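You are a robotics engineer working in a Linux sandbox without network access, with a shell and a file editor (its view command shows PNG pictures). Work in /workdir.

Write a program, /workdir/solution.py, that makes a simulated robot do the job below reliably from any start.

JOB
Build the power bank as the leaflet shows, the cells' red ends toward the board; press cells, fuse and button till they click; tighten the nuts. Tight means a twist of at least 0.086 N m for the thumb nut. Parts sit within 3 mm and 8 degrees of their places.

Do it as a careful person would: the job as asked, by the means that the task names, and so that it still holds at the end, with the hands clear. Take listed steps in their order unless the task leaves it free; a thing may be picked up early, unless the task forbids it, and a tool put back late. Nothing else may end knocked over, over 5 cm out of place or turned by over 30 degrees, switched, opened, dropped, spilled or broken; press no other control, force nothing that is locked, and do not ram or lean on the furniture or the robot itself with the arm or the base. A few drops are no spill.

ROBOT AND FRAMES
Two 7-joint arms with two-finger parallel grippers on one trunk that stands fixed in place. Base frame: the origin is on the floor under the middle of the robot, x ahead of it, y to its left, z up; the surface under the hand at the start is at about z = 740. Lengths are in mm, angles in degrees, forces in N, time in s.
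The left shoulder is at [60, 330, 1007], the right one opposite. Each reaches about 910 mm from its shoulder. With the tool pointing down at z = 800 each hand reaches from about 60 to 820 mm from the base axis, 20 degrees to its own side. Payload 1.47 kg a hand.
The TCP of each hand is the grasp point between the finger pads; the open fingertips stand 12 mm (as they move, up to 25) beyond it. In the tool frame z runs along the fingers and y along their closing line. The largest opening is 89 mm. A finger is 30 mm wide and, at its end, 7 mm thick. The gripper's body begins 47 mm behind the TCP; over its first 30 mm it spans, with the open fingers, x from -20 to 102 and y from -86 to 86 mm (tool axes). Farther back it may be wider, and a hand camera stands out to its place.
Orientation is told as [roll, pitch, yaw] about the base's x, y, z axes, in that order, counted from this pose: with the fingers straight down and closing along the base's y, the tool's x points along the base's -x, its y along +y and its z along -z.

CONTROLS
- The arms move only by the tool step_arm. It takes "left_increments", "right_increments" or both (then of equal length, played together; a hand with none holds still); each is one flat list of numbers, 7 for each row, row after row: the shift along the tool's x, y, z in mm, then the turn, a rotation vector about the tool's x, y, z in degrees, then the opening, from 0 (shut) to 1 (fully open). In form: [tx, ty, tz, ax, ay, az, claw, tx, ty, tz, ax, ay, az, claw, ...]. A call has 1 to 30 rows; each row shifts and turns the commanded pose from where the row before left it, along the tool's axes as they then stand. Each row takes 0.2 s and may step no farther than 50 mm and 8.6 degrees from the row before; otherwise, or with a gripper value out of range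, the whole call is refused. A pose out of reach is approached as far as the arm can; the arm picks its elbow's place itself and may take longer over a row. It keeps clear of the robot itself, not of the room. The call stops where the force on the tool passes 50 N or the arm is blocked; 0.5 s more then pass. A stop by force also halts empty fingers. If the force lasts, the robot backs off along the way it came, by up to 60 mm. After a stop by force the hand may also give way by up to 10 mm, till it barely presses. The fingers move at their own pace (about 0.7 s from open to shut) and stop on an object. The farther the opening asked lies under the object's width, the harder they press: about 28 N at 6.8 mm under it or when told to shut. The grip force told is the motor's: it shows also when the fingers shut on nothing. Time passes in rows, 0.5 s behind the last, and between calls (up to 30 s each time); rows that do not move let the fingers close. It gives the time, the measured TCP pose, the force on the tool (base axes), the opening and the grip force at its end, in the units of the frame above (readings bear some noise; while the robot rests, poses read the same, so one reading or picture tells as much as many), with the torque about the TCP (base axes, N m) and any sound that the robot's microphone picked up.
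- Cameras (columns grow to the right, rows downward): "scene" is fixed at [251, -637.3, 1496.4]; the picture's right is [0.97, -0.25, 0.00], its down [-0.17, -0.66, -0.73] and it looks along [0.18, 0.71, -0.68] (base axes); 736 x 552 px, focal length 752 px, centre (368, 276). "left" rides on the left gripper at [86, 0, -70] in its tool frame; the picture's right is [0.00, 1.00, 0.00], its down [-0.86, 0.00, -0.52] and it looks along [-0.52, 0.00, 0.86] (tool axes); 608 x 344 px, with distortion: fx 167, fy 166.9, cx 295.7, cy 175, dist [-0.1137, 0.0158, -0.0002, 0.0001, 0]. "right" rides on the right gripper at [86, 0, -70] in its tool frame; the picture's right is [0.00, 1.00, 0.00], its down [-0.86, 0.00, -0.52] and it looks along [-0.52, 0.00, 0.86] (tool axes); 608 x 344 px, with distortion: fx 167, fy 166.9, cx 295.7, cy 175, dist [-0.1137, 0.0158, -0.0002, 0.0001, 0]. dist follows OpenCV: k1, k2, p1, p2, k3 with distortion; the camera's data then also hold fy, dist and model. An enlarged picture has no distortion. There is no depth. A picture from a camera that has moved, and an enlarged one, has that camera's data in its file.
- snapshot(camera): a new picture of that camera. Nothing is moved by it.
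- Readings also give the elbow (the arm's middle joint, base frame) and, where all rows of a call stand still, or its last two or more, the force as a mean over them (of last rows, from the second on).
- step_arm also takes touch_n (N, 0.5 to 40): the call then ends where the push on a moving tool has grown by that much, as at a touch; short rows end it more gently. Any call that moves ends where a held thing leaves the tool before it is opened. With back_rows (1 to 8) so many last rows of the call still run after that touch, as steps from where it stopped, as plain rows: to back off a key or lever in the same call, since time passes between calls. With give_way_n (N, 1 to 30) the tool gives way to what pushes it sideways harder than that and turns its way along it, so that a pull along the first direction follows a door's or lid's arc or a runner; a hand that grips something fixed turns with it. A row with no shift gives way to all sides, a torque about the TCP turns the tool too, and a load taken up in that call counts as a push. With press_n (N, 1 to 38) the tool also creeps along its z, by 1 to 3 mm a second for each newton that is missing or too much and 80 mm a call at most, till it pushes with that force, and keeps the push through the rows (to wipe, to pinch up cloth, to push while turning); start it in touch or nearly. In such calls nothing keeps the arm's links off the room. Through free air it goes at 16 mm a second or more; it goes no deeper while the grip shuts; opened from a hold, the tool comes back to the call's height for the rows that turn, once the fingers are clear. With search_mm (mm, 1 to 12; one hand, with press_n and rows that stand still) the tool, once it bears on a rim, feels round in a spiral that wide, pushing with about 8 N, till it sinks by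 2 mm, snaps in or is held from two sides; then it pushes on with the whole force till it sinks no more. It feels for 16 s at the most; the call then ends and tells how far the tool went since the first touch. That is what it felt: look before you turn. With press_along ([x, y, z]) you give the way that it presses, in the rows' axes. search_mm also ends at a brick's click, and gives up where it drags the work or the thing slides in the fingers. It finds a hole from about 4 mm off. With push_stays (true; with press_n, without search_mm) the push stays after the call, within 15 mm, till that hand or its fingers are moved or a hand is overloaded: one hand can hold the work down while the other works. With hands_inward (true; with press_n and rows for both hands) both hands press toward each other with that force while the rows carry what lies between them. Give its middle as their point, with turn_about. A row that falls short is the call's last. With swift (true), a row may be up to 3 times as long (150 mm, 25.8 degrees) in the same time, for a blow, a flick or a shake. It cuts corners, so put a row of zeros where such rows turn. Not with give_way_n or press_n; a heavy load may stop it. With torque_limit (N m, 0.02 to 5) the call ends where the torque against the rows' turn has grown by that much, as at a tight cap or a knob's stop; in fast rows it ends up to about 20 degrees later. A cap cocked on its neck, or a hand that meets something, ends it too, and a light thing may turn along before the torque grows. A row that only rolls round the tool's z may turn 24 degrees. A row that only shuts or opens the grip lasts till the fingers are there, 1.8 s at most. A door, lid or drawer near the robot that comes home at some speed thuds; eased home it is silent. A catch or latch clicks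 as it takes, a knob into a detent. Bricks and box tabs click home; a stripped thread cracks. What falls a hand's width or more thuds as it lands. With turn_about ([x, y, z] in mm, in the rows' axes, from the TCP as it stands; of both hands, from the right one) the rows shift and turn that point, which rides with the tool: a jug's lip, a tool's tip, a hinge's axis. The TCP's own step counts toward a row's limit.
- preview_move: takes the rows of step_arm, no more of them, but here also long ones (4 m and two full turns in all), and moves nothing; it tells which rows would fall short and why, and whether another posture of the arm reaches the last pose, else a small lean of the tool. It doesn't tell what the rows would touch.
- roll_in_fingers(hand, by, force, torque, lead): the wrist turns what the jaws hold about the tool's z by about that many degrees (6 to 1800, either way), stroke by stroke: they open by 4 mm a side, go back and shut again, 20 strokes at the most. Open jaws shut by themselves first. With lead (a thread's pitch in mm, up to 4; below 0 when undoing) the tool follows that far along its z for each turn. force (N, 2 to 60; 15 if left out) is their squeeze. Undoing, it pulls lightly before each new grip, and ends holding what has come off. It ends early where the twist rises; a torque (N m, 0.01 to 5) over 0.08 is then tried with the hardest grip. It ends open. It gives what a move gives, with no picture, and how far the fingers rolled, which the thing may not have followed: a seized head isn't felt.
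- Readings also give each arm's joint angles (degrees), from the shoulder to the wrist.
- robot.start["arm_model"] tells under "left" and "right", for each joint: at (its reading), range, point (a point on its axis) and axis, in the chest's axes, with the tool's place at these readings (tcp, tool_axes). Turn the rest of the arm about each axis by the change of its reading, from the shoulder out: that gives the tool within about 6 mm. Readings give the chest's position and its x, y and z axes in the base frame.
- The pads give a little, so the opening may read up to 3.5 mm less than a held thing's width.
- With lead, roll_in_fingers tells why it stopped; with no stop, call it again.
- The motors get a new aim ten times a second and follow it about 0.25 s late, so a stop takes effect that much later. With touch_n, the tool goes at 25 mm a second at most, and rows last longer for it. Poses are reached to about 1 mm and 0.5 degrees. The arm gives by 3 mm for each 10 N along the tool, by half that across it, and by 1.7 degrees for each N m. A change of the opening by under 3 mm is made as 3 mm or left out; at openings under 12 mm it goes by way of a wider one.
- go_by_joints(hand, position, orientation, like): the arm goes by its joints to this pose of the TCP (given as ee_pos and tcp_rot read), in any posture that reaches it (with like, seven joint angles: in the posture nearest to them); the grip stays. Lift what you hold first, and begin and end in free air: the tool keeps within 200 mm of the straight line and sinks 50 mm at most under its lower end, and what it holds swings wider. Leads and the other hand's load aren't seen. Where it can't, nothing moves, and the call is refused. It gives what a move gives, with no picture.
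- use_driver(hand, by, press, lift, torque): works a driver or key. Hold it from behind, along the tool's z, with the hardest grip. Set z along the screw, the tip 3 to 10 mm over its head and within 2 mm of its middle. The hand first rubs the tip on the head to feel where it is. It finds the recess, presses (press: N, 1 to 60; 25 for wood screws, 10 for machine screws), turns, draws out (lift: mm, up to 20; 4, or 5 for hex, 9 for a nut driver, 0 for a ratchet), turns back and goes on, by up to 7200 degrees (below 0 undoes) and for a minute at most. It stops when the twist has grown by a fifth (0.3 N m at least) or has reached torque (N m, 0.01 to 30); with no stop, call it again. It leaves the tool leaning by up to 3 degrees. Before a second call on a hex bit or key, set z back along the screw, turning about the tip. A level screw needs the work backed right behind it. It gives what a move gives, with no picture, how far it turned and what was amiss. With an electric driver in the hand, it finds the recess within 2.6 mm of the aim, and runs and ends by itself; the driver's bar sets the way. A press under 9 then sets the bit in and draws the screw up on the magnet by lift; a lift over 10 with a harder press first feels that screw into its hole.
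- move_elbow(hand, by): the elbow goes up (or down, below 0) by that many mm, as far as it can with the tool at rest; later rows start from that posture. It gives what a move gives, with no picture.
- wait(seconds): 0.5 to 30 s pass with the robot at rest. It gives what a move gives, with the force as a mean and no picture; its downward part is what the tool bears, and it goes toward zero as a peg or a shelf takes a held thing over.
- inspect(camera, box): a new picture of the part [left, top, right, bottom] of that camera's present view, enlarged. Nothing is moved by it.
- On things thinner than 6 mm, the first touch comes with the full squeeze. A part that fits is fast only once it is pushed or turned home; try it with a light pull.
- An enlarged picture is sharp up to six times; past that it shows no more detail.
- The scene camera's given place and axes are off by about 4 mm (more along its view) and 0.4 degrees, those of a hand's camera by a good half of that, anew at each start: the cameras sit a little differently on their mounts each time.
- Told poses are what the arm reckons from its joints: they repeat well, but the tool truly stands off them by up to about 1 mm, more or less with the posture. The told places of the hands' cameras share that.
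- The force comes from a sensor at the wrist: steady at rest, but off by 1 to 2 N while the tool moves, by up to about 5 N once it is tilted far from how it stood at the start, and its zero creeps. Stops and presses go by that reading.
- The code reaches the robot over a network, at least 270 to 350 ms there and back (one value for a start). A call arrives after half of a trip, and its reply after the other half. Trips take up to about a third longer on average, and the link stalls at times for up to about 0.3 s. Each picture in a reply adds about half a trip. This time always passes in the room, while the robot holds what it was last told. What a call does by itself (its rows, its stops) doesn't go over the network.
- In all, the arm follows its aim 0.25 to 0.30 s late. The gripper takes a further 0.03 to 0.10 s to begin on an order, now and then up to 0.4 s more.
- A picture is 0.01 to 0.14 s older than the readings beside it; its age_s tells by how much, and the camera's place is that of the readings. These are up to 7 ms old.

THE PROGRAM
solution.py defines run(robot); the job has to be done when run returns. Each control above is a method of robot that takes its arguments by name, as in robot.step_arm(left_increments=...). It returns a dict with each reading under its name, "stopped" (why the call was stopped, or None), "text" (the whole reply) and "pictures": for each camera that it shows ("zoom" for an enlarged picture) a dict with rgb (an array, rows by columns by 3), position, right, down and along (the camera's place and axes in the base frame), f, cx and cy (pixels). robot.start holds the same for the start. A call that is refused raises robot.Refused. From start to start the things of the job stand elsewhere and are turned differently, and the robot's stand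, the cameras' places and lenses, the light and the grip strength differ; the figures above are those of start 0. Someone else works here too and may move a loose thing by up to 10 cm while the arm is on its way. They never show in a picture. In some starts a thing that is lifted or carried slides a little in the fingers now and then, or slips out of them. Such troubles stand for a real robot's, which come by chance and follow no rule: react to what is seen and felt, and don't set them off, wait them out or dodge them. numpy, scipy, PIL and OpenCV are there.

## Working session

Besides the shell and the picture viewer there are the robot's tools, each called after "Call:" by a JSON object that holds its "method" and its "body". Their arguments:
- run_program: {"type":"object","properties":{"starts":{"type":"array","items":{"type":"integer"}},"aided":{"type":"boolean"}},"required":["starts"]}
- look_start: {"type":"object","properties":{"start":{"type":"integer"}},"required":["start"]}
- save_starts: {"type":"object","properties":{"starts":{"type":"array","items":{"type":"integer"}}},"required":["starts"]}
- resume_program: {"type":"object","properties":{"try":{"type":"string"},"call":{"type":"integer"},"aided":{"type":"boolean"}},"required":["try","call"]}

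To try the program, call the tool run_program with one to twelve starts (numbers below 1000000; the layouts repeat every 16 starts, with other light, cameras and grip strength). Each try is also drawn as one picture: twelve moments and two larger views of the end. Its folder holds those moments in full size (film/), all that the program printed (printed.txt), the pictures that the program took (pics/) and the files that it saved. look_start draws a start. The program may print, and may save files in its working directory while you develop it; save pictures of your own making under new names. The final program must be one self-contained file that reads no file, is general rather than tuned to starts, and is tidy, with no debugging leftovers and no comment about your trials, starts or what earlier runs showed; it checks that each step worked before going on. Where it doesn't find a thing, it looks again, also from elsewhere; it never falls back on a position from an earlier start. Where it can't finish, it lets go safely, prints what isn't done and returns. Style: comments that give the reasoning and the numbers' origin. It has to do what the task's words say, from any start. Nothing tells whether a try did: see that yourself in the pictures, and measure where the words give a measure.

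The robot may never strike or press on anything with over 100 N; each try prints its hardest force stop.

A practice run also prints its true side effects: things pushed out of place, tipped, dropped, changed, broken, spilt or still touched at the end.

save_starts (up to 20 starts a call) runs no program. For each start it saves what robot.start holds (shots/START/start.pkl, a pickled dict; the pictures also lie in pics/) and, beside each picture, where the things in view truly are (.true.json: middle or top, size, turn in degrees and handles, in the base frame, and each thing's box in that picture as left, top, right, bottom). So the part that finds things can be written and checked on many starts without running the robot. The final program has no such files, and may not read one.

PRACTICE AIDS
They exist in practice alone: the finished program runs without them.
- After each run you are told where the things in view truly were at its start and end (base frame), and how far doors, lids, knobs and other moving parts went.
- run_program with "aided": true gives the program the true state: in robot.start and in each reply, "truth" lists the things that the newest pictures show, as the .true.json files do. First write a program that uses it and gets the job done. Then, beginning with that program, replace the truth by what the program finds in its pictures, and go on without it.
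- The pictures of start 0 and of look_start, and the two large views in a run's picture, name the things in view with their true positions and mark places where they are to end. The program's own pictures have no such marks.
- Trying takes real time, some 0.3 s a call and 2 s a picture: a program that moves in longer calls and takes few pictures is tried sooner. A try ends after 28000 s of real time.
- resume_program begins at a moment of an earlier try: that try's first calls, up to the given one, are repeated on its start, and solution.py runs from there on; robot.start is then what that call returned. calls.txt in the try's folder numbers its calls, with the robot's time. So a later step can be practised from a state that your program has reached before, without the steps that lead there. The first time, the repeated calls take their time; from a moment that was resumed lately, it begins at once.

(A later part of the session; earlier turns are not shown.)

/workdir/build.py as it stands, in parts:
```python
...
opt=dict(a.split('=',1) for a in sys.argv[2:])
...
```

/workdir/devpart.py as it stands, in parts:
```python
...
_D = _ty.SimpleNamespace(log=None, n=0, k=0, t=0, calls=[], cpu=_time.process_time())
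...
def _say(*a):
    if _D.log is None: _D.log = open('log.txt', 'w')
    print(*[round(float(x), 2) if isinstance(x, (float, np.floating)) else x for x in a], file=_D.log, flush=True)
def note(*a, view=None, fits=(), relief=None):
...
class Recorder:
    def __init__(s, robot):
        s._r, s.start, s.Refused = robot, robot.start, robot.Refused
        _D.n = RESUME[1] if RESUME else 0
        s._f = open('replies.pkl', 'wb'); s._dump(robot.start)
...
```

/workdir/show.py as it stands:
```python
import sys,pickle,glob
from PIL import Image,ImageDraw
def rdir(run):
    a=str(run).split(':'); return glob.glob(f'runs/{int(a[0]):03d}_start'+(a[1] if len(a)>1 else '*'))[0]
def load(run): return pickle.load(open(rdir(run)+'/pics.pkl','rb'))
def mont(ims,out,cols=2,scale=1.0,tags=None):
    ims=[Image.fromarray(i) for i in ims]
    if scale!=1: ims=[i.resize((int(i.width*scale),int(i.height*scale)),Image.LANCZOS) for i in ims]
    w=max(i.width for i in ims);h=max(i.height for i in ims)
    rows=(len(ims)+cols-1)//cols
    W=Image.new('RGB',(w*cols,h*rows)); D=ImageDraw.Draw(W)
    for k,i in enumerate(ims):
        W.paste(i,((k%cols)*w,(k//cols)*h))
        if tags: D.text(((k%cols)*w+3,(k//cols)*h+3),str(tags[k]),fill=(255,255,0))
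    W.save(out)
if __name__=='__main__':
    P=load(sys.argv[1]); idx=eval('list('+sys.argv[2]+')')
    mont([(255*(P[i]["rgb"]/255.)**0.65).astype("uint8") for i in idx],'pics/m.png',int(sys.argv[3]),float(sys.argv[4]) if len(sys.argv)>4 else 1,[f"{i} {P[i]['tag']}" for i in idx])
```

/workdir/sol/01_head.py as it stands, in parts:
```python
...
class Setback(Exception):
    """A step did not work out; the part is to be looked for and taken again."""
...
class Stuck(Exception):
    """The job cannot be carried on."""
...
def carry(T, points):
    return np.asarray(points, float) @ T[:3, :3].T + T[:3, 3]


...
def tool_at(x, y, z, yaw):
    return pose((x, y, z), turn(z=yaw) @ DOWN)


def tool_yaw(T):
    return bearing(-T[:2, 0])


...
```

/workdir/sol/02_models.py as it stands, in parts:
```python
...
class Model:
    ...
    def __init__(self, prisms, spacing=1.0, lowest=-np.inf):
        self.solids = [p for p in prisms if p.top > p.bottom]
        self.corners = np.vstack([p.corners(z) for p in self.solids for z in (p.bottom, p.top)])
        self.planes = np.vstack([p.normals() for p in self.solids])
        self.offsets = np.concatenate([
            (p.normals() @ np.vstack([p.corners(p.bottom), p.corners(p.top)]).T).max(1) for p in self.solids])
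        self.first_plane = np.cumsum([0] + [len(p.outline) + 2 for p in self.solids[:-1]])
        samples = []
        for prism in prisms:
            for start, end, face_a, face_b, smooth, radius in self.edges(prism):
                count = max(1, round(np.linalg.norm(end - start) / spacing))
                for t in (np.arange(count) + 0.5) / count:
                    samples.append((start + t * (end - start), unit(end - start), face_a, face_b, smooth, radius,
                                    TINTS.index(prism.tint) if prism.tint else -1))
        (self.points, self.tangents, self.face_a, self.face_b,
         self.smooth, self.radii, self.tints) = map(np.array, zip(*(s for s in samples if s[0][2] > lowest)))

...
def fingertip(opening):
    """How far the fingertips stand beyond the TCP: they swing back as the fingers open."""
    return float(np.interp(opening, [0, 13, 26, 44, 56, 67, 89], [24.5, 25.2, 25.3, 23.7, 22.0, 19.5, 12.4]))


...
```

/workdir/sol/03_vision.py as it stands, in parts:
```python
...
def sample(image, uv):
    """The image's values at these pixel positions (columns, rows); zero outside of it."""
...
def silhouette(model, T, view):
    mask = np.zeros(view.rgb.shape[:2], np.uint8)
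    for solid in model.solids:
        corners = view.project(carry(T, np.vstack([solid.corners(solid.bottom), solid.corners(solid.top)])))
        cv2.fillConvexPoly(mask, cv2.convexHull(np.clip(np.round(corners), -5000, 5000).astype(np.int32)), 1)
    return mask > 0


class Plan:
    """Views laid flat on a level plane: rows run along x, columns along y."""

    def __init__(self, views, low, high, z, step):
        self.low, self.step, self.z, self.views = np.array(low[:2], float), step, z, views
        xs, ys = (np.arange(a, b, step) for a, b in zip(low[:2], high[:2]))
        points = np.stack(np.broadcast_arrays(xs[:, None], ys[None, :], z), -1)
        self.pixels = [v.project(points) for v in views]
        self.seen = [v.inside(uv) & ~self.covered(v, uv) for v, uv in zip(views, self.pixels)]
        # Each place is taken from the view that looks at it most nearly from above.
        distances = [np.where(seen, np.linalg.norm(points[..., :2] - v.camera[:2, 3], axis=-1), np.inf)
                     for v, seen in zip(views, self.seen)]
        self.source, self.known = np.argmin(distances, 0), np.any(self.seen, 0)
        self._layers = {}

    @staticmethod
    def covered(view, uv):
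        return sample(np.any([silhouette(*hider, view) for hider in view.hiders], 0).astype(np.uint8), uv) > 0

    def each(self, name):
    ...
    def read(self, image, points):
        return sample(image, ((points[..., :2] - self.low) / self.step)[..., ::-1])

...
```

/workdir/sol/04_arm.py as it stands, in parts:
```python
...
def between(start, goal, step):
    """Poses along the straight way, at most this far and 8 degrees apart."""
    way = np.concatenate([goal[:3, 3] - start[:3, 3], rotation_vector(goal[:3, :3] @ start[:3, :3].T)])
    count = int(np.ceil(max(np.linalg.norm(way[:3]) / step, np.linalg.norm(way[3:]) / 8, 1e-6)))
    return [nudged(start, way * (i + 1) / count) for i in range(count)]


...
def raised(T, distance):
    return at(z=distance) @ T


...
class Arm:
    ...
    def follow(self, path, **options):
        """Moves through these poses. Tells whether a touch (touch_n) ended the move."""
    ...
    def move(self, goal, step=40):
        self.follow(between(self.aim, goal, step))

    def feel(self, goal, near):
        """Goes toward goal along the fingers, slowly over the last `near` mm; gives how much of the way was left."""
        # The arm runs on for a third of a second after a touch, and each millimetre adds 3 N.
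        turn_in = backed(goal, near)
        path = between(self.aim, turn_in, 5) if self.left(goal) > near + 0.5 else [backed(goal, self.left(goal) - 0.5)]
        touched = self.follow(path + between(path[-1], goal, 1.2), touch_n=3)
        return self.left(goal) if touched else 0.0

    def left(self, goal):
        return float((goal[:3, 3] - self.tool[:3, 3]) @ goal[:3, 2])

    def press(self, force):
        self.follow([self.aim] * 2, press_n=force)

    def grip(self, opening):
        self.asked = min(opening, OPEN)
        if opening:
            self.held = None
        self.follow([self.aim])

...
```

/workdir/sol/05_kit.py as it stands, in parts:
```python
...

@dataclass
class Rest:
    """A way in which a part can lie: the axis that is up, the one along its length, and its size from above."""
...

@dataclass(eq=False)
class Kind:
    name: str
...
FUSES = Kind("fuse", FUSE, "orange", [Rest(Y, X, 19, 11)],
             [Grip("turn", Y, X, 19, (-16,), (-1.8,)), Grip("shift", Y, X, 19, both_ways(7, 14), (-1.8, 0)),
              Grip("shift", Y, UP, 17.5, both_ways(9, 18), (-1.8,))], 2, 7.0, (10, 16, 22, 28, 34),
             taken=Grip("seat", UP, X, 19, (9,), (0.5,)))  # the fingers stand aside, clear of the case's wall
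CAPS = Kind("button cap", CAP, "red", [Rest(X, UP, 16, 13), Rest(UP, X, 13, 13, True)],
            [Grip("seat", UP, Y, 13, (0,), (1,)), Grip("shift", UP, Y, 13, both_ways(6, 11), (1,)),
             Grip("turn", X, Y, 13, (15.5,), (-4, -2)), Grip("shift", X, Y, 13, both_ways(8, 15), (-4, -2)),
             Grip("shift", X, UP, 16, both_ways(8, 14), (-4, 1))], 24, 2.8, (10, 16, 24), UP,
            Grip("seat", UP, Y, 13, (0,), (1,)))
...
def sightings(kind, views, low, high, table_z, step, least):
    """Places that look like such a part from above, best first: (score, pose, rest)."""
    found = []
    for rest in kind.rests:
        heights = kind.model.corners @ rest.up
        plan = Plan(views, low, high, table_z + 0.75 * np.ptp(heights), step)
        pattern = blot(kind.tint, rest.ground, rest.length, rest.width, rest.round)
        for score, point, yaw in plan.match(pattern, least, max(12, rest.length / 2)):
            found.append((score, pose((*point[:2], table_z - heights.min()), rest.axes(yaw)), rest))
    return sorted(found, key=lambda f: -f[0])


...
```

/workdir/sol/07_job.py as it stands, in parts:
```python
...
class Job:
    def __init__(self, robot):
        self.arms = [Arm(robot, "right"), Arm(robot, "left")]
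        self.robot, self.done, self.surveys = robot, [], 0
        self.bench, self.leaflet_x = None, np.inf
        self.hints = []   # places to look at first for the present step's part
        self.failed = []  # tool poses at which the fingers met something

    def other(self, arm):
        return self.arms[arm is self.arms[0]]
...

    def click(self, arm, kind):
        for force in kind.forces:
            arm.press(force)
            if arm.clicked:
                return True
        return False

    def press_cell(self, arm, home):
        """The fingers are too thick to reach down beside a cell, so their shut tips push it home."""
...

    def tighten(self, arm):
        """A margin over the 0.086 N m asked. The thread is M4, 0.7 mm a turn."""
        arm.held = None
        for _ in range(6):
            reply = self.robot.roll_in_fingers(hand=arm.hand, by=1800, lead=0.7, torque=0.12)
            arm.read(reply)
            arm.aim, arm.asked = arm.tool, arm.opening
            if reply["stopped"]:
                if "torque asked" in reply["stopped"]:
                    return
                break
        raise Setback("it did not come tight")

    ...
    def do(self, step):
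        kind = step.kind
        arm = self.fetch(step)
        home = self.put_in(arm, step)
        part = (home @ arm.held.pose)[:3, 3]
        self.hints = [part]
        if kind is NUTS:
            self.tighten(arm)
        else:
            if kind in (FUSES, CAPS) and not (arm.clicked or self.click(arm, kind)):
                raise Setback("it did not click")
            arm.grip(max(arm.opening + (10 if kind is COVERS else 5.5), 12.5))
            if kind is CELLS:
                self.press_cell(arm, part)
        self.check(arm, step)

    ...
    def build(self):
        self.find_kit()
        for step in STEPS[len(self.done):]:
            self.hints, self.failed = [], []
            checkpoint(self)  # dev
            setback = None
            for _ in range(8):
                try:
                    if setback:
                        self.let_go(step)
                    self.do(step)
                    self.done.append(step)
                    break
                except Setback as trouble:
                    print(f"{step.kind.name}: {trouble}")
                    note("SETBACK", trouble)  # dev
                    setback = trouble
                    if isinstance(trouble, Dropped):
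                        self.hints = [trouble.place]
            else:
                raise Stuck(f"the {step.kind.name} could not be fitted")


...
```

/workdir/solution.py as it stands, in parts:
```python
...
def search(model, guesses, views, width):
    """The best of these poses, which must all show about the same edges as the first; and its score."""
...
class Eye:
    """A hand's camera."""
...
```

```bash
cd /workdir && cat build.py devpart.py lg.sh dm.py; ls; ls runs | tail -20
```

```text
"""build.py final | dev [stop=N] [resume=runs/x:step]"""
import sys,glob,re,pickle,os
src=''.join(open(f).read() for f in sorted(glob.glob('/workdir/sol/0*.py')))
opt=dict(a.split('=',1) for a in sys.argv[2:])
if sys.argv[1]=='final':
    src=''.join(l for l in src.splitlines(True) if not l.rstrip().endswith('# dev'))
else:
    res=None
    if 'resume' in opt:
        d,k=opt['resume'].split(':'); f=open(d+'/state.pkl','rb')
        while True:
            st=pickle.load(f)
            if st['done']==int(k): break
        res=(os.path.abspath(d),st['call']); print('resume',d,'call',st['call'])
    src+=f"\nRESUME={res!r}\nSTOP_AT={opt.get('stop')}\n"+open('/workdir/devpart.py').read()
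    if 'extra' in opt: src+='\n'+open(opt['extra']).read()
compile(src,'solution.py','exec'); open('/workdir/solution.py','w').write(src)


# ================================================================ DEV ONLY
import pickle as _pk, os as _os, time as _time, types as _ty
_D = _ty.SimpleNamespace(log=None, n=0, k=0, t=0, calls=[], cpu=_time.process_time())
np.set_printoptions(precision=2, suppress=True, linewidth=200)
def six(T): return np.concatenate([T[:3, 3], rotation_vector(T[:3, :3])])
def _say(*a):
    if _D.log is None: _D.log = open('log.txt', 'w')
    print(*[round(float(x), 2) if isinstance(x, (float, np.floating)) else x for x in a], file=_D.log, flush=True)
def note(*a, view=None, fits=(), relief=None):
    tag = ''
    if relief is not None and relief[1].cost > 1.5:
        R, g = relief; _D.k += 1; tag = f'[d{_D.k:03d}]'
        a_ = (255 * (sample(R.plan.views[0].rgb, R.plan.pixels[0]) / 255.) ** .65).astype(np.uint8)
        b_ = cv2.applyColorMap(np.clip((R.heights - R.plan.z) * 6, 0, 255).astype(np.uint8), cv2.COLORMAP_VIRIDIS)[..., ::-1].copy()
        for p in carry(g.tool, finger_soles(g.grip.width, g.opening, 0)):
            r, c = np.round(p[:2] - R.plan.low).astype(int)
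            if 0 <= r < len(b_) and 0 <= c < len(b_):
                if R.heights[r, c] > max(p[2], R.plan.z + 1): b_[r, c] = (255, 0, 0)
                elif p[2] < R.plan.z + 25 and p[2] < g.tool[2, 3] - 18: b_[r, c] = (255, 255, 255)
        im = cv2.resize(np.hstack([a_[::-1, ::-1], b_[::-1, ::-1]]), (608, 304), interpolation=cv2.INTER_NEAREST)
        cv2.putText(im, f'{_D.k} {a[0]} #{_D.n}', (3, 14), 0, .5, (255, 255, 0)); cv2.imwrite(f'd{_D.k:03d}.jpg', im[..., ::-1])
    if view is not None:
        _D.k += 1; tag = f'[d{_D.k:03d}]'
        im = (255 * (view.rgb / 255.) ** .65).astype(np.uint8)
        for m, T in fits:
            o = Outline(m, T, view)
            if len(o.points):
                g, w = o.weighed_gaps(0.4)
                for uv, ww in zip(np.round(o.uv).astype(int), w):
                    if 0 <= uv[1] < im.shape[0] and 0 <= uv[0] < im.shape[1]: im[uv[1], uv[0]] = (0, 255, 0) if ww > .4 else (255, 0, 255)
        cv2.putText(im, f'{_D.k} {a[0]} #{_D.n}', (3, 14), 0, .5, (255, 255, 0))
        cv2.imwrite(f'd{_D.k:03d}.jpg', im[..., ::-1], [cv2.IMWRITE_JPEG_QUALITY, 93, cv2.IMWRITE_JPEG_SAMPLING_FACTOR, cv2.IMWRITE_JPEG_SAMPLING_FACTOR_444])
    _say('  @', *a, tag)
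class Recorder:
    def __init__(s, robot):
        s._r, s.start, s.Refused = robot, robot.start, robot.Refused
        _D.n = RESUME[1] if RESUME else 0
        s._f = open('replies.pkl', 'wb'); s._dump(robot.start)
    def _dump(s, r):
        r = dict(r); r['pictures'] = {k: {a: (b if a != 'rgb' else b.shape) for a, b in p.items()} for k, p in r.get('pictures', {}).items()}
        _pk.dump(r, s._f); s._f.flush()
    def __getattr__(s, name):
        def call(**kw):
            r = getattr(s._r, name)(**kw); _D.n += 1; s._dump(r); _D.t = r.get('time', _D.t)
            if name == 'inspect': _say(f'#{_D.n} look {kw["camera"]}'); return r
            h = kw.get('hand') or ('left' if 'left_increments' in kw else 'right')
            extra = [l for l in r['text'].split('\n') if not l.startswith(('left_', 'right_', 'time', 'chest', 'stops so'))]
            extra = ' | '.join(extra).replace("the force on the tool changed by as much as was asked; the commanded pose now lies on the row's line, as far along as the tool got", 'TOUCH')
            opts = {k: v for k, v in kw.items() if not k.endswith('increments') and k != 'hand'}
            j = r[h + '_joint angles']
            _say(f'#{_D.n} t{_D.t} {h[0]} {name if name != "step_arm" else len(kw[h + "_increments"]) // 7}', opts or '', r[h + '_ee_pos'], r[h + '_tcp_rot'], 'F', r[h + '_force'], 'w', r[h + '_gripper_width'], f'J3 {j[2]:.0f} J7 {j[6]:.0f}', extra[:400])
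            return r
        return call
def checkpoint(job):
    _say(f'==== step {len(job.done)} {STEPS[len(job.done)].kind.name} call {_D.n} t{_D.t} cpu {_time.process_time() - _D.cpu:.0f}')
    st = dict(done=len(job.done), surveys=job.surveys, leaflet_x=job.leaflet_x, call=_D.n, leads=job.bench.leads, arms=[
        dict(aim=a.aim, asked=a.asked, case=a.case, table_z=a.table_z, parked=a.parked, mount=a.eye.mount, correction=a.eye.correction,
             table_colour=a.eye.table_colour, lens=a.eye.lens if not job.done else None) for a in job.arms],
        views=[(cv2.imencode('.png', v.rgb.astype(np.uint8))[1], v.f, v.centre, v.told, v.tool, v.eye.arm.hand) for v in job.bench.views] if getattr(_D, 'bench', None) is not job.bench else None)
    if not hasattr(_D, 'bench'):
        for d, a in zip(st['arms'], job.arms): d['lens'] = a.eye.lens
    _D.bench = job.bench
    with open('state.pkl', 'ab') as f: _pk.dump(st, f)
    if len(job.done) == STOP_AT: raise Stuck('dev stop')
if RESUME:
    _states = []
    with open(RESUME[0] + '/state.pkl', 'rb') as _f:
        while not _states or _states[-1]['call'] < RESUME[1]: _states.append(_pk.load(_f))
    _eye_init = Eye.__init__
    def _init(s, arm):
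        i = int(arm.hand == 'left'); d = _states[-1]['arms'][i]
        s.arm, s.lens, s.mount, s.correction, s.table_colour = arm, _states[0]['arms'][i]['lens'], d['mount'], d['correction'], d['table_colour']
    Eye.__init__ = _init
def restore(job):
    if not RESUME: return
    st = _states[-1]
    for a, d in zip(job.arms, st['arms']):
        for k in ('aim', 'asked', 'case', 'table_z', 'parked'): setattr(a, k, d[k])
    job.done, job.surveys, job.leaflet_x = STEPS[:st['done']], st['surveys'], st['leaflet_x']
    views = []
    for png, f, c, told, tool, hand in [s['views'] for s in _states if s['views']][-1]:
        p = dict(rgb=cv2.imdecode(png, 1), f=f, cx=c[0] + .5, cy=c[1] + .5, position=told[:3, 3], right=told[:3, 0], down=told[:3, 1], along=told[:3, 2])
        views.append(View(p, job.arms[hand == 'left'].eye, tool, OPEN))
    job.bench = Bench(views); job.bench.leads = st['leads']; job.find_kit = lambda: None
#!/bin/bash
# lg.sh run[:start] from_step to_step
d=$(python3 -c "from show import rdir; print(rdir('$1'))")
awk -v a="${2:--1}" -v b="${3:-99}" 'BEGIN{s=-1} /^==== step/{s=$3} s>=a && s<=b' $d/log.txt | grep -v "look left\|look right" | sed -E "s/ \| (left|right) joints allow[^|]*//; s/(left|right) joints allow[^|]*//; s/\{'touch_n': 3\}/T3/; s/, / /g" | cut -c1-${W:-230}
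import sys,cv2,numpy as np
from show import mont,rdir
d=rdir(sys.argv[1]); idx=eval('list('+sys.argv[2]+')')
mont([cv2.imread(f'{d}/d{i:03d}.jpg')[...,::-1] for i in idx],'pics/m.png',int(sys.argv[3]) if len(sys.argv)>3 else 3,float(sys.argv[4]) if len(sys.argv)>4 else .85)
build.py
cal10.pkl
dev.py
devpart.py
dm.py
exp
fits.pkl
geo.py
he0.npy
lg.sh
looks.py
mont.py
pics
runs
shots
show.py
sol
solution.py
start0
t1.py
t10.py
t11.py
t12.py
t13.py
t14.py
t15.py
t16.py
t17.py
t18.py
t2.py
t3.py
t4.py
t5.py
t6.py
t7.py
t8.py
t9.py
011_start9
012_start0
013_start0
013_start2
014_start17
014_start19
014_start22
014_start26
014_start27
014_start28
014_start29
014_start31
015_start17
016_start17
017_start17
018_start0
019_start0
020_start0
020_start3
020_start7
```

```bash
cd /workdir && W=240 ./lg.sh 20:0 3 3 | head -70
```

```text
==== step 3 cell call 105 t228.8 cpu 57
#106 t236.0 r 20  [300.5 -499.9 1000.7] [-0.3 0.2 145.0] F [0.1 -0.3 0.3] w 88.4 J3 -45 J7 39 
#107 t239.6 l 13  [526.0 204.5 854.5] [0.1 -0.3 165.1] F [0.2 -0.1 0.3] w 88.4 J3 -3 J7 -0 
#109 t241.7 l 4  [608.1 181.6 854.2] [0.1 0.0 165.2] F [0.3 -0.1 0.1] w 88.4 J3 -2 J7 -1 
  @ spot cell [611.01 182.51 750.05  -0.01  -0.1  -15.99] 0.75 [d028]
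  @ spot cell [611.01 182.51 750.05  -0.01  -0.1  -15.99] 0.75 [d029]
  @ plan left shift 4.03 27.3 [593.66 187.48 772.46] 164.01 [d030]
#111 t246.7 l 3  [592.6 187.9 824.5] [-0.2 0.1 164.0] F [0.1 -0.2 0.3] w 27.2 J3 -2 J7 -2 
  @ measure [611.07 182.58 750.07  -0.04  -0.26 -16.  ] 0.71 [d031]
  @ last word [611.09 182.61 750.09  -0.04  -0.28 -16.  ] 
  @ plan left shift 4.03 27.3 [593.68 187.6  772.44] 164.0 [d032]
#113 t249.2 l 1  [594.1 187.5 820.2] [-0.2 0.0 164.0] F [0.0 -0.1 0.1] w 27.2 J3 -2 J7 -2 
#114 t252.7 l 13 T3 [593.9 187.5 772.1] [-0.2 0.5 164.0] F [0.2 0.0 0.3] w 27.2 J3 -2 J7 -2 
#115 t253.9 l 1  [593.8 187.6 772.2] [-0.2 0.5 164.0] F [0.2 0.2 0.3] w 18.4 J3 -2 J7 -2 
#116 t255.4 l 3  [593.8 188.2 831.8] [-0.2 0.5 163.9] F [0.4 0.2 -0.1] w 18.4 J3 -2 J7 -2 
  @ set down [ 570.   -100.    749.75    0.     -0.     23.95] 
#117 t258.1 l 9  [552.9 -108.0 831.7] [0.1 0.0 -156.0] F [0.1 -0.5 -0.4] w 18.4 J3 -5 J7 63 
#118 t262.9 l 18 T3 [554.5 -107.3 771.9] [0.3 0.4 -155.9] F [0.3 -0.3 0.6] w 18.4 J3 -5 J7 63 | stopped in row 18 (left hand): TOUCH
#119 t264.1 l 1  [554.5 -107.2 771.8] [0.3 0.3 -155.9] F [0.2 -0.1 0.2] w 27.2 J3 -5 J7 63 
#120 t265.5 l 3  [553.5 -106.7 823.6] [0.3 0.3 -155.9] F [0.0 0.1 0.1] w 27.2 J3 -5 J7 64 
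#121 t268.4 l 10  [509.1 -39.3 855.7] [0.0 0.0 134.8] F [0.1 -0.3 0.2] w 88.7 J3 8 J7 -3 
#123 t270.5 l 4  [570.1 -100.2 854.7] [0.1 -0.3 134.9] F [0.1 -0.3 0.1] w 88.7 J3 7 J7 -2 
  @ spot cell [ 572.02 -103.02  749.7    -0.01    0.03   24.15] 0.79 [d033]
  @ spot cell [ 572.02 -103.02  749.7    -0.01    0.03   24.15] 0.79 [d034]
  @ plan left seat 0.4 27.3 [ 572.03 -103.01  772.14] -155.85 
#125 t276.2 l 10  [572.7 -103.7 824.9] [0.2 0.1 -155.8] F [0.1 -0.3 0.1] w 27.5 J3 -5 J7 62 
  @ measure [ 571.96 -103.1   750.2     0.05   -0.24   24.11] 0.68 [d035]
  @ last word [ 571.95 -103.1   750.22    0.05   -0.24   24.11] 
  @ plan left seat 0.4 27.3 [ 571.86 -103.14  772.66] -155.89 
#127 t278.8 l 1  [571.4 -103.5 820.8] [0.1 0.1 -155.9] F [0.2 -0.1 0.1] w 27.5 J3 -5 J7 62 
#128 t282.2 l 13 T3 [571.6 -102.8 772.5] [-0.3 0.4 -155.8] F [0.2 -0.1 0.3] w 27.5 J3 -5 J7 62 
#129 t283.4 l 1  [571.7 -102.9 772.8] [-0.3 0.4 -155.9] F [0.3 -0.1 0.4] w 18.4 J3 -5 J7 62 
#130 t284.9 l 3  [571.0 -102.7 831.9] [-0.4 0.4 -155.9] F [0.2 -0.2 -0.4] w 18.4 J3 -5 J7 63 
#131 t288.9 l 16  [398.6 44.2 831.7] [0.1 0.3 90.4] F [0.4 -0.3 -0.3] w 18.4 J3 15 J7 -48 
  @ in hand [ -0.01   0.    22.58 180.    -0.     0.24] [  0.86   0.48  22.36 180.    -0.03   0.41] 0.78 [d036]
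  @ sight [408.46  55.34 740.14  -0.05  -0.     0.42] 0.76 [0.03 0.07 0.1 ] [d037]
#133 t290.9 l 1  [397.6 45.8 828.0] [0.1 0.3 90.4] F [0.4 -0.3 -0.1] w 18.4 J3 15 J7 -48 
#134 t294.7 l 15 T3 [398.5 45.0 802.8] [0.1 0.3 90.4] F [0.4 -0.2 0.9] w 18.4 J3 15 J7 -46 
  @ lowered -0.09 [  0.63  -0.59 -20.74] 
#135 t295.9 l 1  [398.6 45.1 803.2] [0.1 0.3 90.4] F [0.6 -0.1 1.0] w 24.1 J3 15 J7 -46 
#136 t297.0 l 1  [397.7 45.8 816.5] [0.0 0.3 90.4] F [0.1 -0.3 0.1] w 24.1 J3 15 J7 -47 
#137 t298.4 l 1  [397.8 45.6 816.7] [0.0 0.3 90.4] F [0.3 -0.3 0.1] w 0.0 J3 15 J7 -47 
#138 t299.4 l 1  [397.7 44.3 814.4] [0.0 0.3 90.4] F [0.3 -0.1 0.2] w 0.0 J3 15 J7 -47 
#139 t302.6 l 10 T3 [397.8 44.0 793.0] [-0.1 -0.2 90.4] F [0.3 -0.2 0.5] w 0.0 J3 14 J7 -45 | stopped in row 10 (left hand): TOUCH
#140 t303.8 l 2 {'press_n': 14} [399.1 43.2 792.8] [-0.2 0.1 90.4] F [-5.2 4.1 19.0] w 0.0 J3 14 J7 -45 | heard: snap
#141 t305.0 l 2  [397.7 44.4 816.3] [-0.2 0.1 90.4] F [0.3 0.0 -0.2] w 0.0 J3 15 J7 -46 
  @ SETBACK the left arm fell short 
#142 t306.1 l 1  [397.5 44.5 824.5] [-0.2 0.1 90.3] F [0.4 0.0 0.2] w 0.0 J3 16 J7 -47 
#143 t308.3 l 7  [336.4 104.9 855.0] [0.0 -0.2 134.8] F [0.3 -0.3 0.2] w 88.7 J3 16 J7 -10 
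#145 t310.5 l 4  [398.5 43.9 855.2] [0.0 -0.3 135.3] F [0.2 0.0 0.2] w 88.7 J3 17 J7 -3 
#147 t315.6 l 12  [400.1 200.2 1039.9] [-0.1 0.2 90.0] F [0.4 0.0 0.1] w 88.7 J3 1 J7 -70 
#148 t319.8 r 17  [400.3 -200.0 1041.0] [0.3 0.0 -90.0] F [-0.2 -0.3 0.3] w 88.4 J3 -52 J7 -36 
#157 t329.9 l 17  [300.1 499.9 1000.5] [-0.2 0.1 -144.9] F [0.4 -0.4 0.2] w 88.7 J3 -9 J7 6 
#158 t333.6 r 14  [262.8 110.0 855.9] [-0.2 -0.1 -120.1] F [-0.3 -0.2 0.2] w 88.4 J3 -51 J7 -8 
#160 t335.7 r 4  [351.7 92.9 855.4] [0.0 -0.1 -120.0] F [-0.5 -1.0 0.4] w 88.4 J3 -48 J7 -20 
  @ spot cell [307.73 183.93 748.82  -0.    -0.04 -11.3 ] 0.78 [d038]
  @ spot cell [307.73 183.93 748.82  -0.    -0.04 -11.3 ] 0.78 [d039]
  @ plan right seat 1.06 27.3 [319.48 181.58 771.27] -11.3 
#162 t342.4 r 15  [319.6 181.6 825.4] [0.1 -0.2 -11.2] F [0.0 -0.4 0.5] w 27.2 J3 -24 J7 -116 
  @ measure [307.7  183.89 749.03   0.02   0.16 -11.47] 0.74 [d040]
  @ last word [307.64 183.89 749.07   0.02   0.17 -11.51] 
  @ plan right seat 1.06 27.3 [319.47 181.48 771.48] -11.51 
#164 t345.1 r 1  [319.5 181.7 821.5] [0.2 0.3 -11.8] F [-0.1 0.0 0.5] w 27.2 J3 -23 J7 -116 
#165 t348.7 r 14 T3 [319.4 181.8 771.5] [0.0 -0.1 -11.7] F [-0.1 -0.6 0.3] w 27.2 J3 -21 J7 -116 
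#166 t349.9 r 1  [319.4 181.7 771.5] [0.0 -0.1 -11.7] F [0.0 -0.6 0.4] w 18.4 J3 -21 J7 -116 
#167 t351.6 r 4  [319.9 181.3 831.4] [0.0 -0.1 -11.7] F [0.1 -0.2 -0.5] w 18.4 J3 -24 J7 -115 
#168 t354.6 r 11  [396.3 32.5 831.6] [-0.1 -0.3 -89.6] F [0.0 -0.5 0.0] w 18.4 J3 -44 J7 -58 
  @ in hand [  11.99   -0.     22.41   -0.   -179.73   -0.  ] [  11.94   -0.03   22.44    0.04 -179.64    0.  ] 0.76 [d041]
  @ sight [406.96  54.03 739.51  -0.05   0.    -0.08] 0.73 [0.03 0.09 0.1 ] [d042]
#170 t356.8 r 1  [396.1 31.8 827.3] [-0.1 -0.3 -90.1] F [-0.1 -0.1 0.0] w 18.4 J3 -44 J7 -58 
```

View /workdir/start0/pics/000_scene.png

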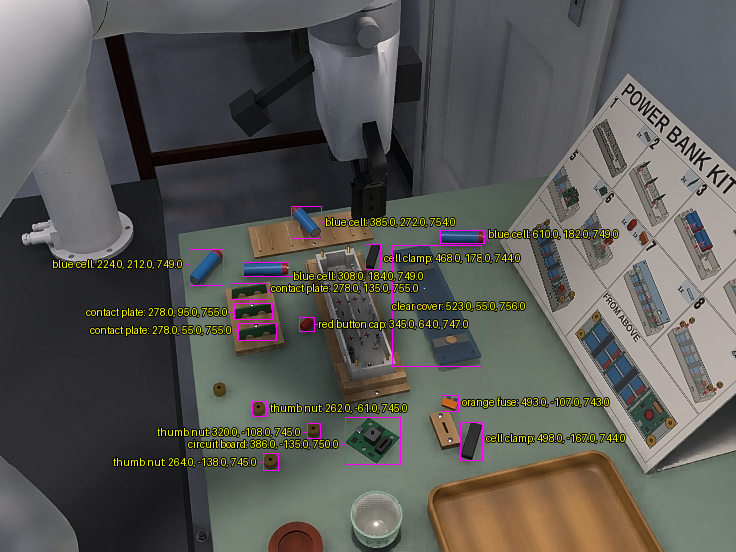

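```bash
cd /workdir && python3 - <<'EOF'
import re
def sub(f,a,b,n=1):
    s=open(f).read(); assert s.count(a)>=1,(f,a); open(f,'w').write(s.replace(a,b,n))
# masks only for things of the same colour
sub('sol/02_models.py',"""        self.solids = [p for p in prisms if p.top > p.bottom]
""","""        self.solids, self.colours = [p for p in prisms if p.top > p.bottom], {p.tint for p in prisms}
""")
sub('sol/03_vision.py',"""    def __init__(self, views, low, high, z, step):
        self.low, self.step, self.z, self.views = np.array(low[:2], float), step, z, views
""","""    def __init__(self, views, low, high, z, step, tint=""):
        self.low, self.step, self.z, self.views = np.array(low[:2], float), step, z, views
""")
sub('sol/03_vision.py',"~self.covered(v, uv) for","~self.covered(v, uv, tint) for")
sub('sol/03_vision.py',"""    def covered(view, uv):
        return sample(np.any([silhouette(*hider, view) for hider in view.hiders], 0).astype(np.uint8), uv) > 0
""","""    def covered(view, uv, tint):
        \"\"\"Where the view shows its own fingers, or a known thing of the colour that is looked for.\"\"\"
        known = view.hiders[:1] + [(model, T) for model, T in view.hiders if tint in model.colours]
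        return sample(np.any([silhouette(model, T, view) for model, T in known], 0).astype(np.uint8), uv) > 0
""")
sub('sol/05_kit.py',"plan = Plan(views, low, high, table_z + 0.75 * np.ptp(heights), step)","plan = Plan(views, low, high, table_z + 0.75 * np.ptp(heights), step, kind.tint)")
sub('sol/05_kit.py',"""@dataclass
class Step:""","""@dataclass(eq=False)
class Step:""")
s=open('sol/07_job.py').read()
a=s.index("    def click(self, arm, kind):"); b=s.index("    def tighten(self, arm):")
s=s[:a]+'''    def click(self, arm, step):
        """Pushes harder and harder till the part clicks, then eases off."""
        for force in step.kind.forces:
            if not arm.clicked:
                arm.press(force)
        if arm.clicked:
            self.clicked.add(step)
        arm.press(2)
        if step not in self.clicked:
            raise Setback("it did not click")

    def push(self, arm, step, part):
        """Pushes a part that lies in its seat home with the shut fingertips."""
        top = tool_at(*part[:2, 3], carry(part, step.kind.model.corners)[:, 2].max() + fingertip(0), tool_yaw(arm.aim))
        if arm.asked:
            arm.follow(between(arm.aim, raised(arm.aim, max(0.0, 14 - arm.left(top))), 14))
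            arm.grip(0)
        arm.move(raised(top, arm.left(top) - 2))
        if arm.feel(raised(top, -1), 8) > step.kind.slack + 1:
            raise Setback("it stands too high to be pushed home")
        self.click(arm, step)

'''+s[b:]
s=s.replace('''            if kind in (FUSES, CAPS) and not (arm.clicked or self.click(arm, kind)):
                raise Setback("it did not click")
''','''            if kind in (FUSES, CAPS):
                self.click(arm, step)
''').replace('''        part = (home @ arm.held.pose)[:3, 3]
        self.hints = [part]
''','''        part = home @ arm.held.pose
        self.hints = [part[:3, 3]]
''').replace("self.press_cell(arm, part)","self.push(arm, step, part)")
s=s.replace('''        self.failed = []  # tool poses at which the fingers met something
''','''        self.failed = []  # tool poses at which the fingers met something
        self.clicked = set()  # a part clicks only once
''')
s=s.replace('''                    note("SETBACK", trouble)  # dev
''','''                    note("SETBACK", trouble); dev_setback()  # dev
''')
open('sol/07_job.py','w').write(s)
open('devpart.py','a').write('''def dev_setback():
    _D.sb = getattr(_D, 'sb', 0) + 1
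    if _D.sb > MAX_SB: raise Stuck('dev: too many setbacks')
''')
sub('build.py','''STOP_AT={opt.get('stop')}\\n"''','''STOP_AT={opt.get('stop')}\\nMAX_SB={opt.get('sb',99)}\\n"''')
EOF
python3 build.py dev stop=10 sb=2 resume=runs/020_start0:3
```

```text
resume runs/020_start0 call 105
```

```bash
cd /workdir && python3 - <<'EOF'
s=open('build.py').read()
a=s.index("    res=None"); b=s.index("    src+=f")
s=s[:a]+'''    res=[]
    for item in opt.get('resume','').split(',') if 'resume' in opt else []:
        d,k=item.split(':'); f=open(d+'/state.pkl','rb')
        while True:
            st=pickle.load(f)
            if st['done']==int(k): break
        m=[re.search(r'call (\\d+) t([\\d.]+)',l) for l in open(d+'/log.txt') if l.startswith(f'==== step {k} ')][0]
        res.append((os.path.abspath(d),st['call'],float(m[2]),[a['aim'][:3,3].tolist() for a in st['arms']])); print('resume',d,'call',st['call'])
'''+s[b:].replace("RESUME={res!r}","RESUMES={res!r}\\nRESUME=None")
open('build.py','w').write(s)
s=open('devpart.py').read()
s=s.replace('''        _D.n = RESUME[1] if RESUME else 0
''','''        global RESUME
        if robot.start['time'] > 1:
            RESUME = min(RESUMES, key=lambda r: np.abs(np.array(r[3]) - [robot.start['right_ee_pos'], robot.start['left_ee_pos']]).sum() + abs(r[2] - robot.start['time']) / 10)
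            _prepare(); _D.t = robot.start['time']
        _D.n = RESUME[1] if RESUME else 0
''').replace('''if RESUME:
    _states = []
''','''_states = []
def _prepare():
''').replace("    _eye_init = Eye.__init__\n","")
open('devpart.py','w').write(s)
EOF
python3 build.py dev stop=10 sb=2 resume=runs/020_start0:3,runs/020_start3:3,runs/020_start7:3; grep -n "RESUMES=" solution.py; tail -32 devpart.py | head -20
```

```text
resume runs/020_start0 call 105
resume runs/020_start3 call 89
resume runs/020_start7 call 88
1706:RESUMES=[('/workdir/runs/020_start0', 105, 228.8, [[406.5105714426192, 148.7480489985739, 839.55], [299.35, 499.6, 1000.65]]), ('/workdir/runs/020_start3', 89, 199.9, [[300.8, -500.15, 999.6], [408.059836047727, 49.83984388337109, 839.55]]), ('/workdir/runs/020_start7', 88, 197.5, [[301.75, -500.9, 999.05], [558.3231784303496, 99.07419529701164, 839.65]])]
    _say(f'==== step {len(job.done)} {STEPS[len(job.done)].kind.name} call {_D.n} t{_D.t} cpu {_time.process_time() - _D.cpu:.0f}')
    st = dict(done=len(job.done), surveys=job.surveys, leaflet_x=job.leaflet_x, call=_D.n, leads=job.bench.leads, arms=[
        dict(aim=a.aim, asked=a.asked, case=a.case, table_z=a.table_z, parked=a.parked, mount=a.eye.mount, correction=a.eye.correction,
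             table_colour=a.eye.table_colour, lens=a.eye.lens if not job.done else None) for a in job.arms],
        views=[(cv2.imencode('.png', v.rgb.astype(np.uint8))[1], v.f, v.centre, v.told, v.tool, v.eye.arm.hand) for v in job.bench.views] if getattr(_D, 'bench', None) is not job.bench else None)
    if not hasattr(_D, 'bench'):
        for d, a in zip(st['arms'], job.arms): d['lens'] = a.eye.lens
    _D.bench = job.bench
    with open('state.pkl', 'ab') as f: _pk.dump(st, f)
    if len(job.done) == STOP_AT: raise Stuck('dev stop')
_states = []
def _prepare():
    with open(RESUME[0] + '/state.pkl', 'rb') as _f:
        while not _states or _states[-1]['call'] < RESUME[1]: _states.append(_pk.load(_f))
    def _init(s, arm):
        i = int(arm.hand == 'left'); d = _states[-1]['arms'][i]
        s.arm, s.lens, s.mount, s.correction, s.table_colour = arm, _states[0]['arms'][i]['lens'], d['mount'], d['correction'], d['table_colour']
    Eye.__init__ = _init
def restore(job):
    if not RESUME: return
```

Call:
{"method": "resume_program", "body": {"try": "runs/020_start0", "call": 105}}

```text
start 0: the program ran to its end; ended at 388 s after 79 calls; force stops 0; side effects: none; picture: runs/021_start0/film.png
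truly, at the start (base frame, mm): contact plate middle [278.0, 135.0, 755.0], turned -90.0 degrees; contact plate middle [278.0, 95.0, 755.0], turned -90.0 degrees; contact plate middle [278.0, 55.0, 755.0], turned -90.0 degrees; cell clamp middle [468.0, 178.0, 744.0], turned 154.0 degrees; cell clamp middle [498.0, -167.0, 744.0], turned 146.0 degrees; circuit board middle [386.0, -135.0, 750.0], turned -142.0 degrees; clear cover middle [523.0, 55.0, 756.0], turned -90.0 degrees; blue cell middle [610.0, 182.0, 749.0], turned -16.0 degrees; blue cell middle [385.0, 272.0, 754.0], turned 108.0 degrees; blue cell middle [224.0, 212.0, 749.0], turned 52.0 degrees; blue cell middle [308.0, 184.0, 749.0], turned -11.0 degrees; orange fuse middle [493.0, -107.0, 743.0], turned -41.0 degrees; red button cap middle [345.0, 64.0, 747.0], turned 132.0 degrees; thumb nut middle [320.0, -108.0, 745.0], turned 75.0 degrees; thumb nut middle [264.0, -138.0, 745.0], turned -120.0 degrees; thumb nut middle [262.0, -61.0, 745.0], turned -178.0 degrees
truly, at the end (base frame, mm): contact plate middle [408.0, 79.0, 762.0], turned -91.0 degrees; contact plate middle [408.0, 149.0, 762.0], turned -90.0 degrees; contact plate middle [408.0, 9.0, 762.0], turned -90.0 degrees; cell clamp middle [468.0, 178.0, 744.0], turned 154.0 degrees; cell clamp middle [498.0, -167.0, 744.0], turned 146.0 degrees; circuit board middle [386.0, -135.0, 750.0], turned -142.0 degrees; clear cover middle [523.0, 55.0, 756.0], turned -90.0 degrees; blue cell middle [397.0, 44.0, 759.0], turned -90.0 degrees; blue cell middle [385.0, 272.0, 754.0], turned 108.0 degrees; blue cell middle [224.0, 212.0, 749.0], turned 52.0 degrees; blue cell middle [419.0, 44.0, 759.0], turned -90.0 degrees; orange fuse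 middle [493.0, -107.0, 743.0], turned -41.0 degrees; red button cap middle [345.0, 64.0, 747.0], turned 132.0 degrees; thumb nut middle [320.0, -108.0, 745.0], turned 75.0 degrees; thumb nut middle [264.0, -138.0, 745.0], turned -120.0 degrees; thumb nut middle [262.0, -61.0, 745.0], turned -178.0 degrees
cell: it lies so that no hand can take it
cell: it lies so that no hand can take it
cell: it lies so that no hand can take it
Stopped: dev: too many setbacks. Not done: cell, cell, cell clamp, cell clamp, circuit board, fuse, button cap, cover, thumb nut, thumb nut, thumb nut, thumb nut.
```

Call:
{"method": "resume_program", "body": {"try": "runs/020_start3", "call": 89}}

```text
start 3: the program ran to its end; ended at 643 s after 205 calls; force stops 0; side effects: none; picture: runs/022_start3/film.png
truly, at the start (base frame, mm): contact plate middle [278.0, 35.0, 755.0], turned -90.0 degrees; contact plate middle [278.0, -5.0, 755.0], turned -90.0 degrees; contact plate middle [278.0, -45.0, 755.0], turned -90.0 degrees; cell clamp middle [224.0, 167.0, 744.0], turned -142.0 degrees; cell clamp middle [591.0, -187.0, 744.0], turned 66.0 degrees; circuit board middle [336.0, -274.0, 750.0], turned -107.0 degrees; clear cover middle [523.0, -45.0, 756.0], turned -90.0 degrees; blue cell middle [242.0, 84.0, 749.0], turned 176.0 degrees; blue cell middle [258.0, 154.0, 749.0], turned -110.0 degrees; blue cell middle [545.0, 131.0, 749.0], turned -69.0 degrees; blue cell middle [597.0, -97.0, 749.0], turned 39.0 degrees; orange fuse middle [329.0, -58.0, 743.0], turned -177.0 degrees; red button cap middle [329.0, -173.0, 746.0], turned -107.0 degrees; thumb nut middle [481.0, -47.0, 745.0], turned -143.0 degrees; thumb nut middle [290.0, -197.0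, 745.0], turned 12.0 degrees; thumb nut middle [217.0, 14.0, 745.0], turned -157.0 degrees
truly, at the end (base frame, mm): contact plate middle [408.0, 49.0, 762.0], turned -90.0 degrees; contact plate middle [408.0, -91.0, 762.0], turned -90.0 degrees; contact plate middle [408.0, -21.0, 762.0], turned -90.0 degrees; cell clamp middle [407.0, 14.0, 772.0], turned 90.0 degrees; cell clamp middle [407.0, -56.0, 772.0], turned -90.0 degrees; circuit board middle [407.0, -120.0, 764.0], turned -90.0 degrees; clear cover middle [523.0, -45.0, 756.0], turned -90.0 degrees; blue cell middle [397.0, -56.0, 759.0], turned -90.0 degrees; blue cell middle [419.0, 14.0, 759.0], turned -90.0 degrees; blue cell middle [419.0, -56.0, 759.0], turned -90.0 degrees; blue cell middle [397.0, 14.0, 759.0], turned -90.0 degrees; orange fuse middle [341.0, -7.0, 743.0], turned -177.0 degrees; red button cap middle [329.0, -173.0, 746.0], turned -107.0 degrees; thumb nut middle [481.0, -47.0, 745.0], turned -143.0 degrees; thumb nut middle [290.0, -197.0, 745.0], turned 12.0 degrees; thumb nut middle [217.0, 14.0, 745.0], turned -157.0 degrees
Stopped: dev stop. Not done: fuse, button cap, cover, thumb nut, thumb nut, thumb nut, thumb nut.
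```

```bash
cd /workdir && W=200 ./lg.sh 21:0 5 5 | head -40; W=200 ./lg.sh 22:3 7 10 | grep -v "^#" 
```

```text
==== step 5 cell call 171 t361.1 cpu 19
#172 t364.4 r 7  [201.5 123.0 855.0] [-0.1 0.2 -104.9] F [0.1 0.2 0.3] w 88.7 J3 -16 J7 -5 
#174 t366.4 r 4  [292.7 129.4 854.8] [-0.2 0.0 -105.3] F [-0.2 -0.1 0.4] w 88.7 J3 -22 J7 -18 
  @ spot cell [223.69 211.52 749.09  -0.04   0.08  52.25] 0.78 [d020]
  @ spot cell [223.69 211.52 749.09  -0.04   0.08  52.25] 0.78 [d021]
  @ SETBACK it lies so that no hand can take it 
#176 t370.6 r 3  [223.7 125.5 855.2] [-0.2 0.1 -89.9] F [-0.1 -0.3 0.4] w 88.7 J3 -17 J7 -24 
#178 t372.7 r 4  [308.2 155.6 855.1] [0.2 -0.1 -90.0] F [0.0 -0.1 0.5] w 88.7 J3 -20 J7 -34 
  @ spot cell [223.76 211.66 749.1   -0.03   0.07  52.16] 0.76 [d022]
  @ spot cell [223.76 211.66 749.1   -0.03   0.07  52.16] 0.76 [d023]
  @ SETBACK it lies so that no hand can take it 
#180 t377.5 r 4  [223.6 125.7 854.8] [0.3 -0.1 -90.0] F [0.0 0.0 0.6] w 88.7 J3 -18 J7 -23 
#182 t379.6 r 4  [309.4 155.4 854.8] [-0.3 0.0 -90.0] F [0.2 -0.2 0.5] w 88.7 J3 -20 J7 -34 
  @ spot cell [223.86 211.39 749.12   0.02  -0.04  52.05] 0.8 [d024]
  @ spot cell [223.86 211.39 749.12   0.02  -0.04  52.05] 0.8 [d025]
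  @ SETBACK it lies so that no hand can take it 
#184 t387.6 r 19  [299.2 -499.6 1000.8] [-0.1 0.1 144.9] F [0.2 0.2 0.9] w 88.7 J3 -42 J7 33 
==== step 7 cell clamp call 223 t478.1 cpu 38
  @ spot cell clamp [ 589.94 -187.98  742.67   -0.02   -0.08  155.94] 0.57 [d043]
  @ spot cell clamp [ 589.94 -187.98  742.67   -0.02   -0.08  155.94] 0.57 [d044]
  @ plan right seat 0.57 23.0 [ 589.93 -188.    765.68] -24.06 
  @ measure [ 590.04 -187.71  742.77    0.19    0.05  155.86] 0.5 [d045]
  @ last word [ 590.05 -187.67  742.74    0.23    0.04  155.86] 
  @ plan right seat 0.57 23.0 [ 590.11 -187.68  765.75] -24.14 
  @ in hand [  0.28   0.    23.76 180.     0.    -0.24] [  -0.14    0.02   23.54 -180.      0.05    0.42] 0.55 [d046]
  @ sight [407.39 -46.17 738.92  -0.04  -0.01   0.19] 0.68 [0.05 0.03 0.07] [d047]
  @ lowered 0.24 [ 0.53  0.14 -0.24] 
  @ sight [406.98 -46.4  738.67  -0.07  -0.01   0.07] 0.74 [0.05 0.02 0.07] [d048]
  @ check [-0.58 -0.21 -0.06 -0.13  0.27  0.12] 0.74 0.49 [d049]
==== step 8 cell clamp call 242 t525.3 cpu 47
  @ spot cell clamp [223.54 166.15 742.83  -0.05  -0.03 128.22] 0.62 [d050]
  @ spot cell clamp [223.54 166.15 742.83  -0.05  -0.03 128.22] 0.62 [d051]
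  @ plan right shift 5.09 23.0 [235.9  150.44 765.84] -51.78 [d052]
  @ measure [223.66 166.18 742.86   0.11  -0.08 128.2 ] 0.65 [d053]
  @ last word [223.69 166.18 742.83   0.12  -0.09 128.2 ] 
  @ plan right shift 5.09 23.0 [236.09 150.42 765.8 ] -51.8 [d054]
  @ set down [ 300.  -120.   742.6    0.    -0.  -152. ] 
  @ spot cell clamp [ 300.76 -118.27  743.77    0.01   -0.     27.97] 0.7 [d055]
  @ spot cell clamp [ 300.76 -118.27  743.77    0.01   -0.     27.97] 0.7 [d056]
  @ plan left seat 0.25 23.0 [ 300.76 -118.28  766.78] -152.03 
  @ measure [ 301.41 -118.16  744.      0.06   -0.11   27.92] 0.57 [d057]
  @ last word [ 301.42 -118.19  743.97    0.06   -0.12   27.93] 
  @ plan left seat 0.25 23.0 [ 301.38 -118.22  766.98] -152.07 
  @ in hand [ -0.41  -0.    24.03 180.    -0.     0.43] [  -0.27    0.25   24.14 -180.      0.03   -0.37] 0.67 [d058]
  @ sight [407.72 -44.82 739.83  -0.    -0.06  -0.27] 0.73 [0.04 0.02 0.06] [d059]
  @ lowered 0.33 [-0.1  -0.07 -0.33] 
  @ sight [407.43 -44.7  740.24   0.01  -0.06  -0.27] 0.77 [0.05 0.02 0.06] [d060]
  @ check [-0.83  0.33 -0.52  0.17  0.07 -0.21] 0.77 0.91 [d061]
==== step 9 circuit board call 275 t599.2 cpu 60
  @ spot circuit board [ 335.85 -273.87  741.27    0.13   -0.18 -106.82] 0.55 [d062]
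  @ spot circuit board [ 335.85 -273.87  741.27    0.13   -0.18 -106.82] 0.55 [d063]
  @ plan left seat 0.38 25.0 [ 331.93 -272.68  771.98] 163.18 
  @ measure [ 335.96 -274.07  741.54    0.1    -0.22 -106.74] 0.51 [d064]
  @ last word [ 335.96 -274.1   741.56    0.1    -0.23 -106.71] 
  @ plan left seat 0.38 25.0 [ 332.03 -272.9   772.27] 163.29 
  @ in hand [   3.59   -0.     31.05 -127.23 -127.23    0.12] [   4.09    0.16   31.52 -127.2  -127.28    0.15] 0.74 [d065]
  @ sight [407.98 -44.62 740.13   0.03  -0.05  -0.2 ] 0.69 [0.05 0.02 0.06] [d066]
  @ lowered -0.21 [0.36 0.62 0.21] 
  @ sight [408.1  -44.46 740.12   0.02  -0.02  -0.28] 0.71 [0.04 0.02 0.07] [d067]
  @ check [ 0.38 -0.33 -0.27 -0.06  0.    0.17] 0.69 0.3 [d068]
==== step 10 fuse call 293 t637.3 cpu 71
```

```bash
cd /workdir && ls exp; cat shots/0/*scene*.true.json 2>/dev/null | head -c 900; ls shots shots/0 | head -40; cat > exp/fuse1.py <<'EOF'
def _truth(job, arm, tag):
    r = job.robot._r.inspect(camera=arm.hand, box=[180,60,420,240]); _D.n += 1
    _D.k += 1; cv2.imwrite(f'd{_D.k:03d}.jpg', (255*(r['pictures']['zoom']['rgb']/255.)**.65).astype(np.uint8)[..., ::-1])
    _say('  @ truth', tag, f'[d{_D.k}]', [{k: v for k, v in t.items() if k != 'box'} for t in r.get('truth', []) if 'fuse' in str(t) or 'board' in str(t)])
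_click = Job.click
def click(self, arm, step):
    if step.kind is not FUSES: return _click(self, arm, step)
    _truth(self, arm, 'touch')
    for f in (5, 10, 16, 22, 30):
        arm.press(f); c = arm.clicked
        _truth(self, arm, f)
        if c: break
    arm.press(2)
    _truth(self, arm, 'eased')
    raise Stuck('exp')
Job.click = click
EOF
python3 build.py dev sb=1 resume=runs/022_start3:10 extra=exp/fuse1.py
```

```text
base.py
collect.py
e1.py
e2.py
e3.py
e4.py
e5.py
e6.py
e7.py
e8.py
e9.py
touch.py
shots:
0
1
10
11
12
13
14
15
2
3
4
5
6
7
8
9

shots/0:
pics
start.pkl
resume runs/022_start3 call 293
```

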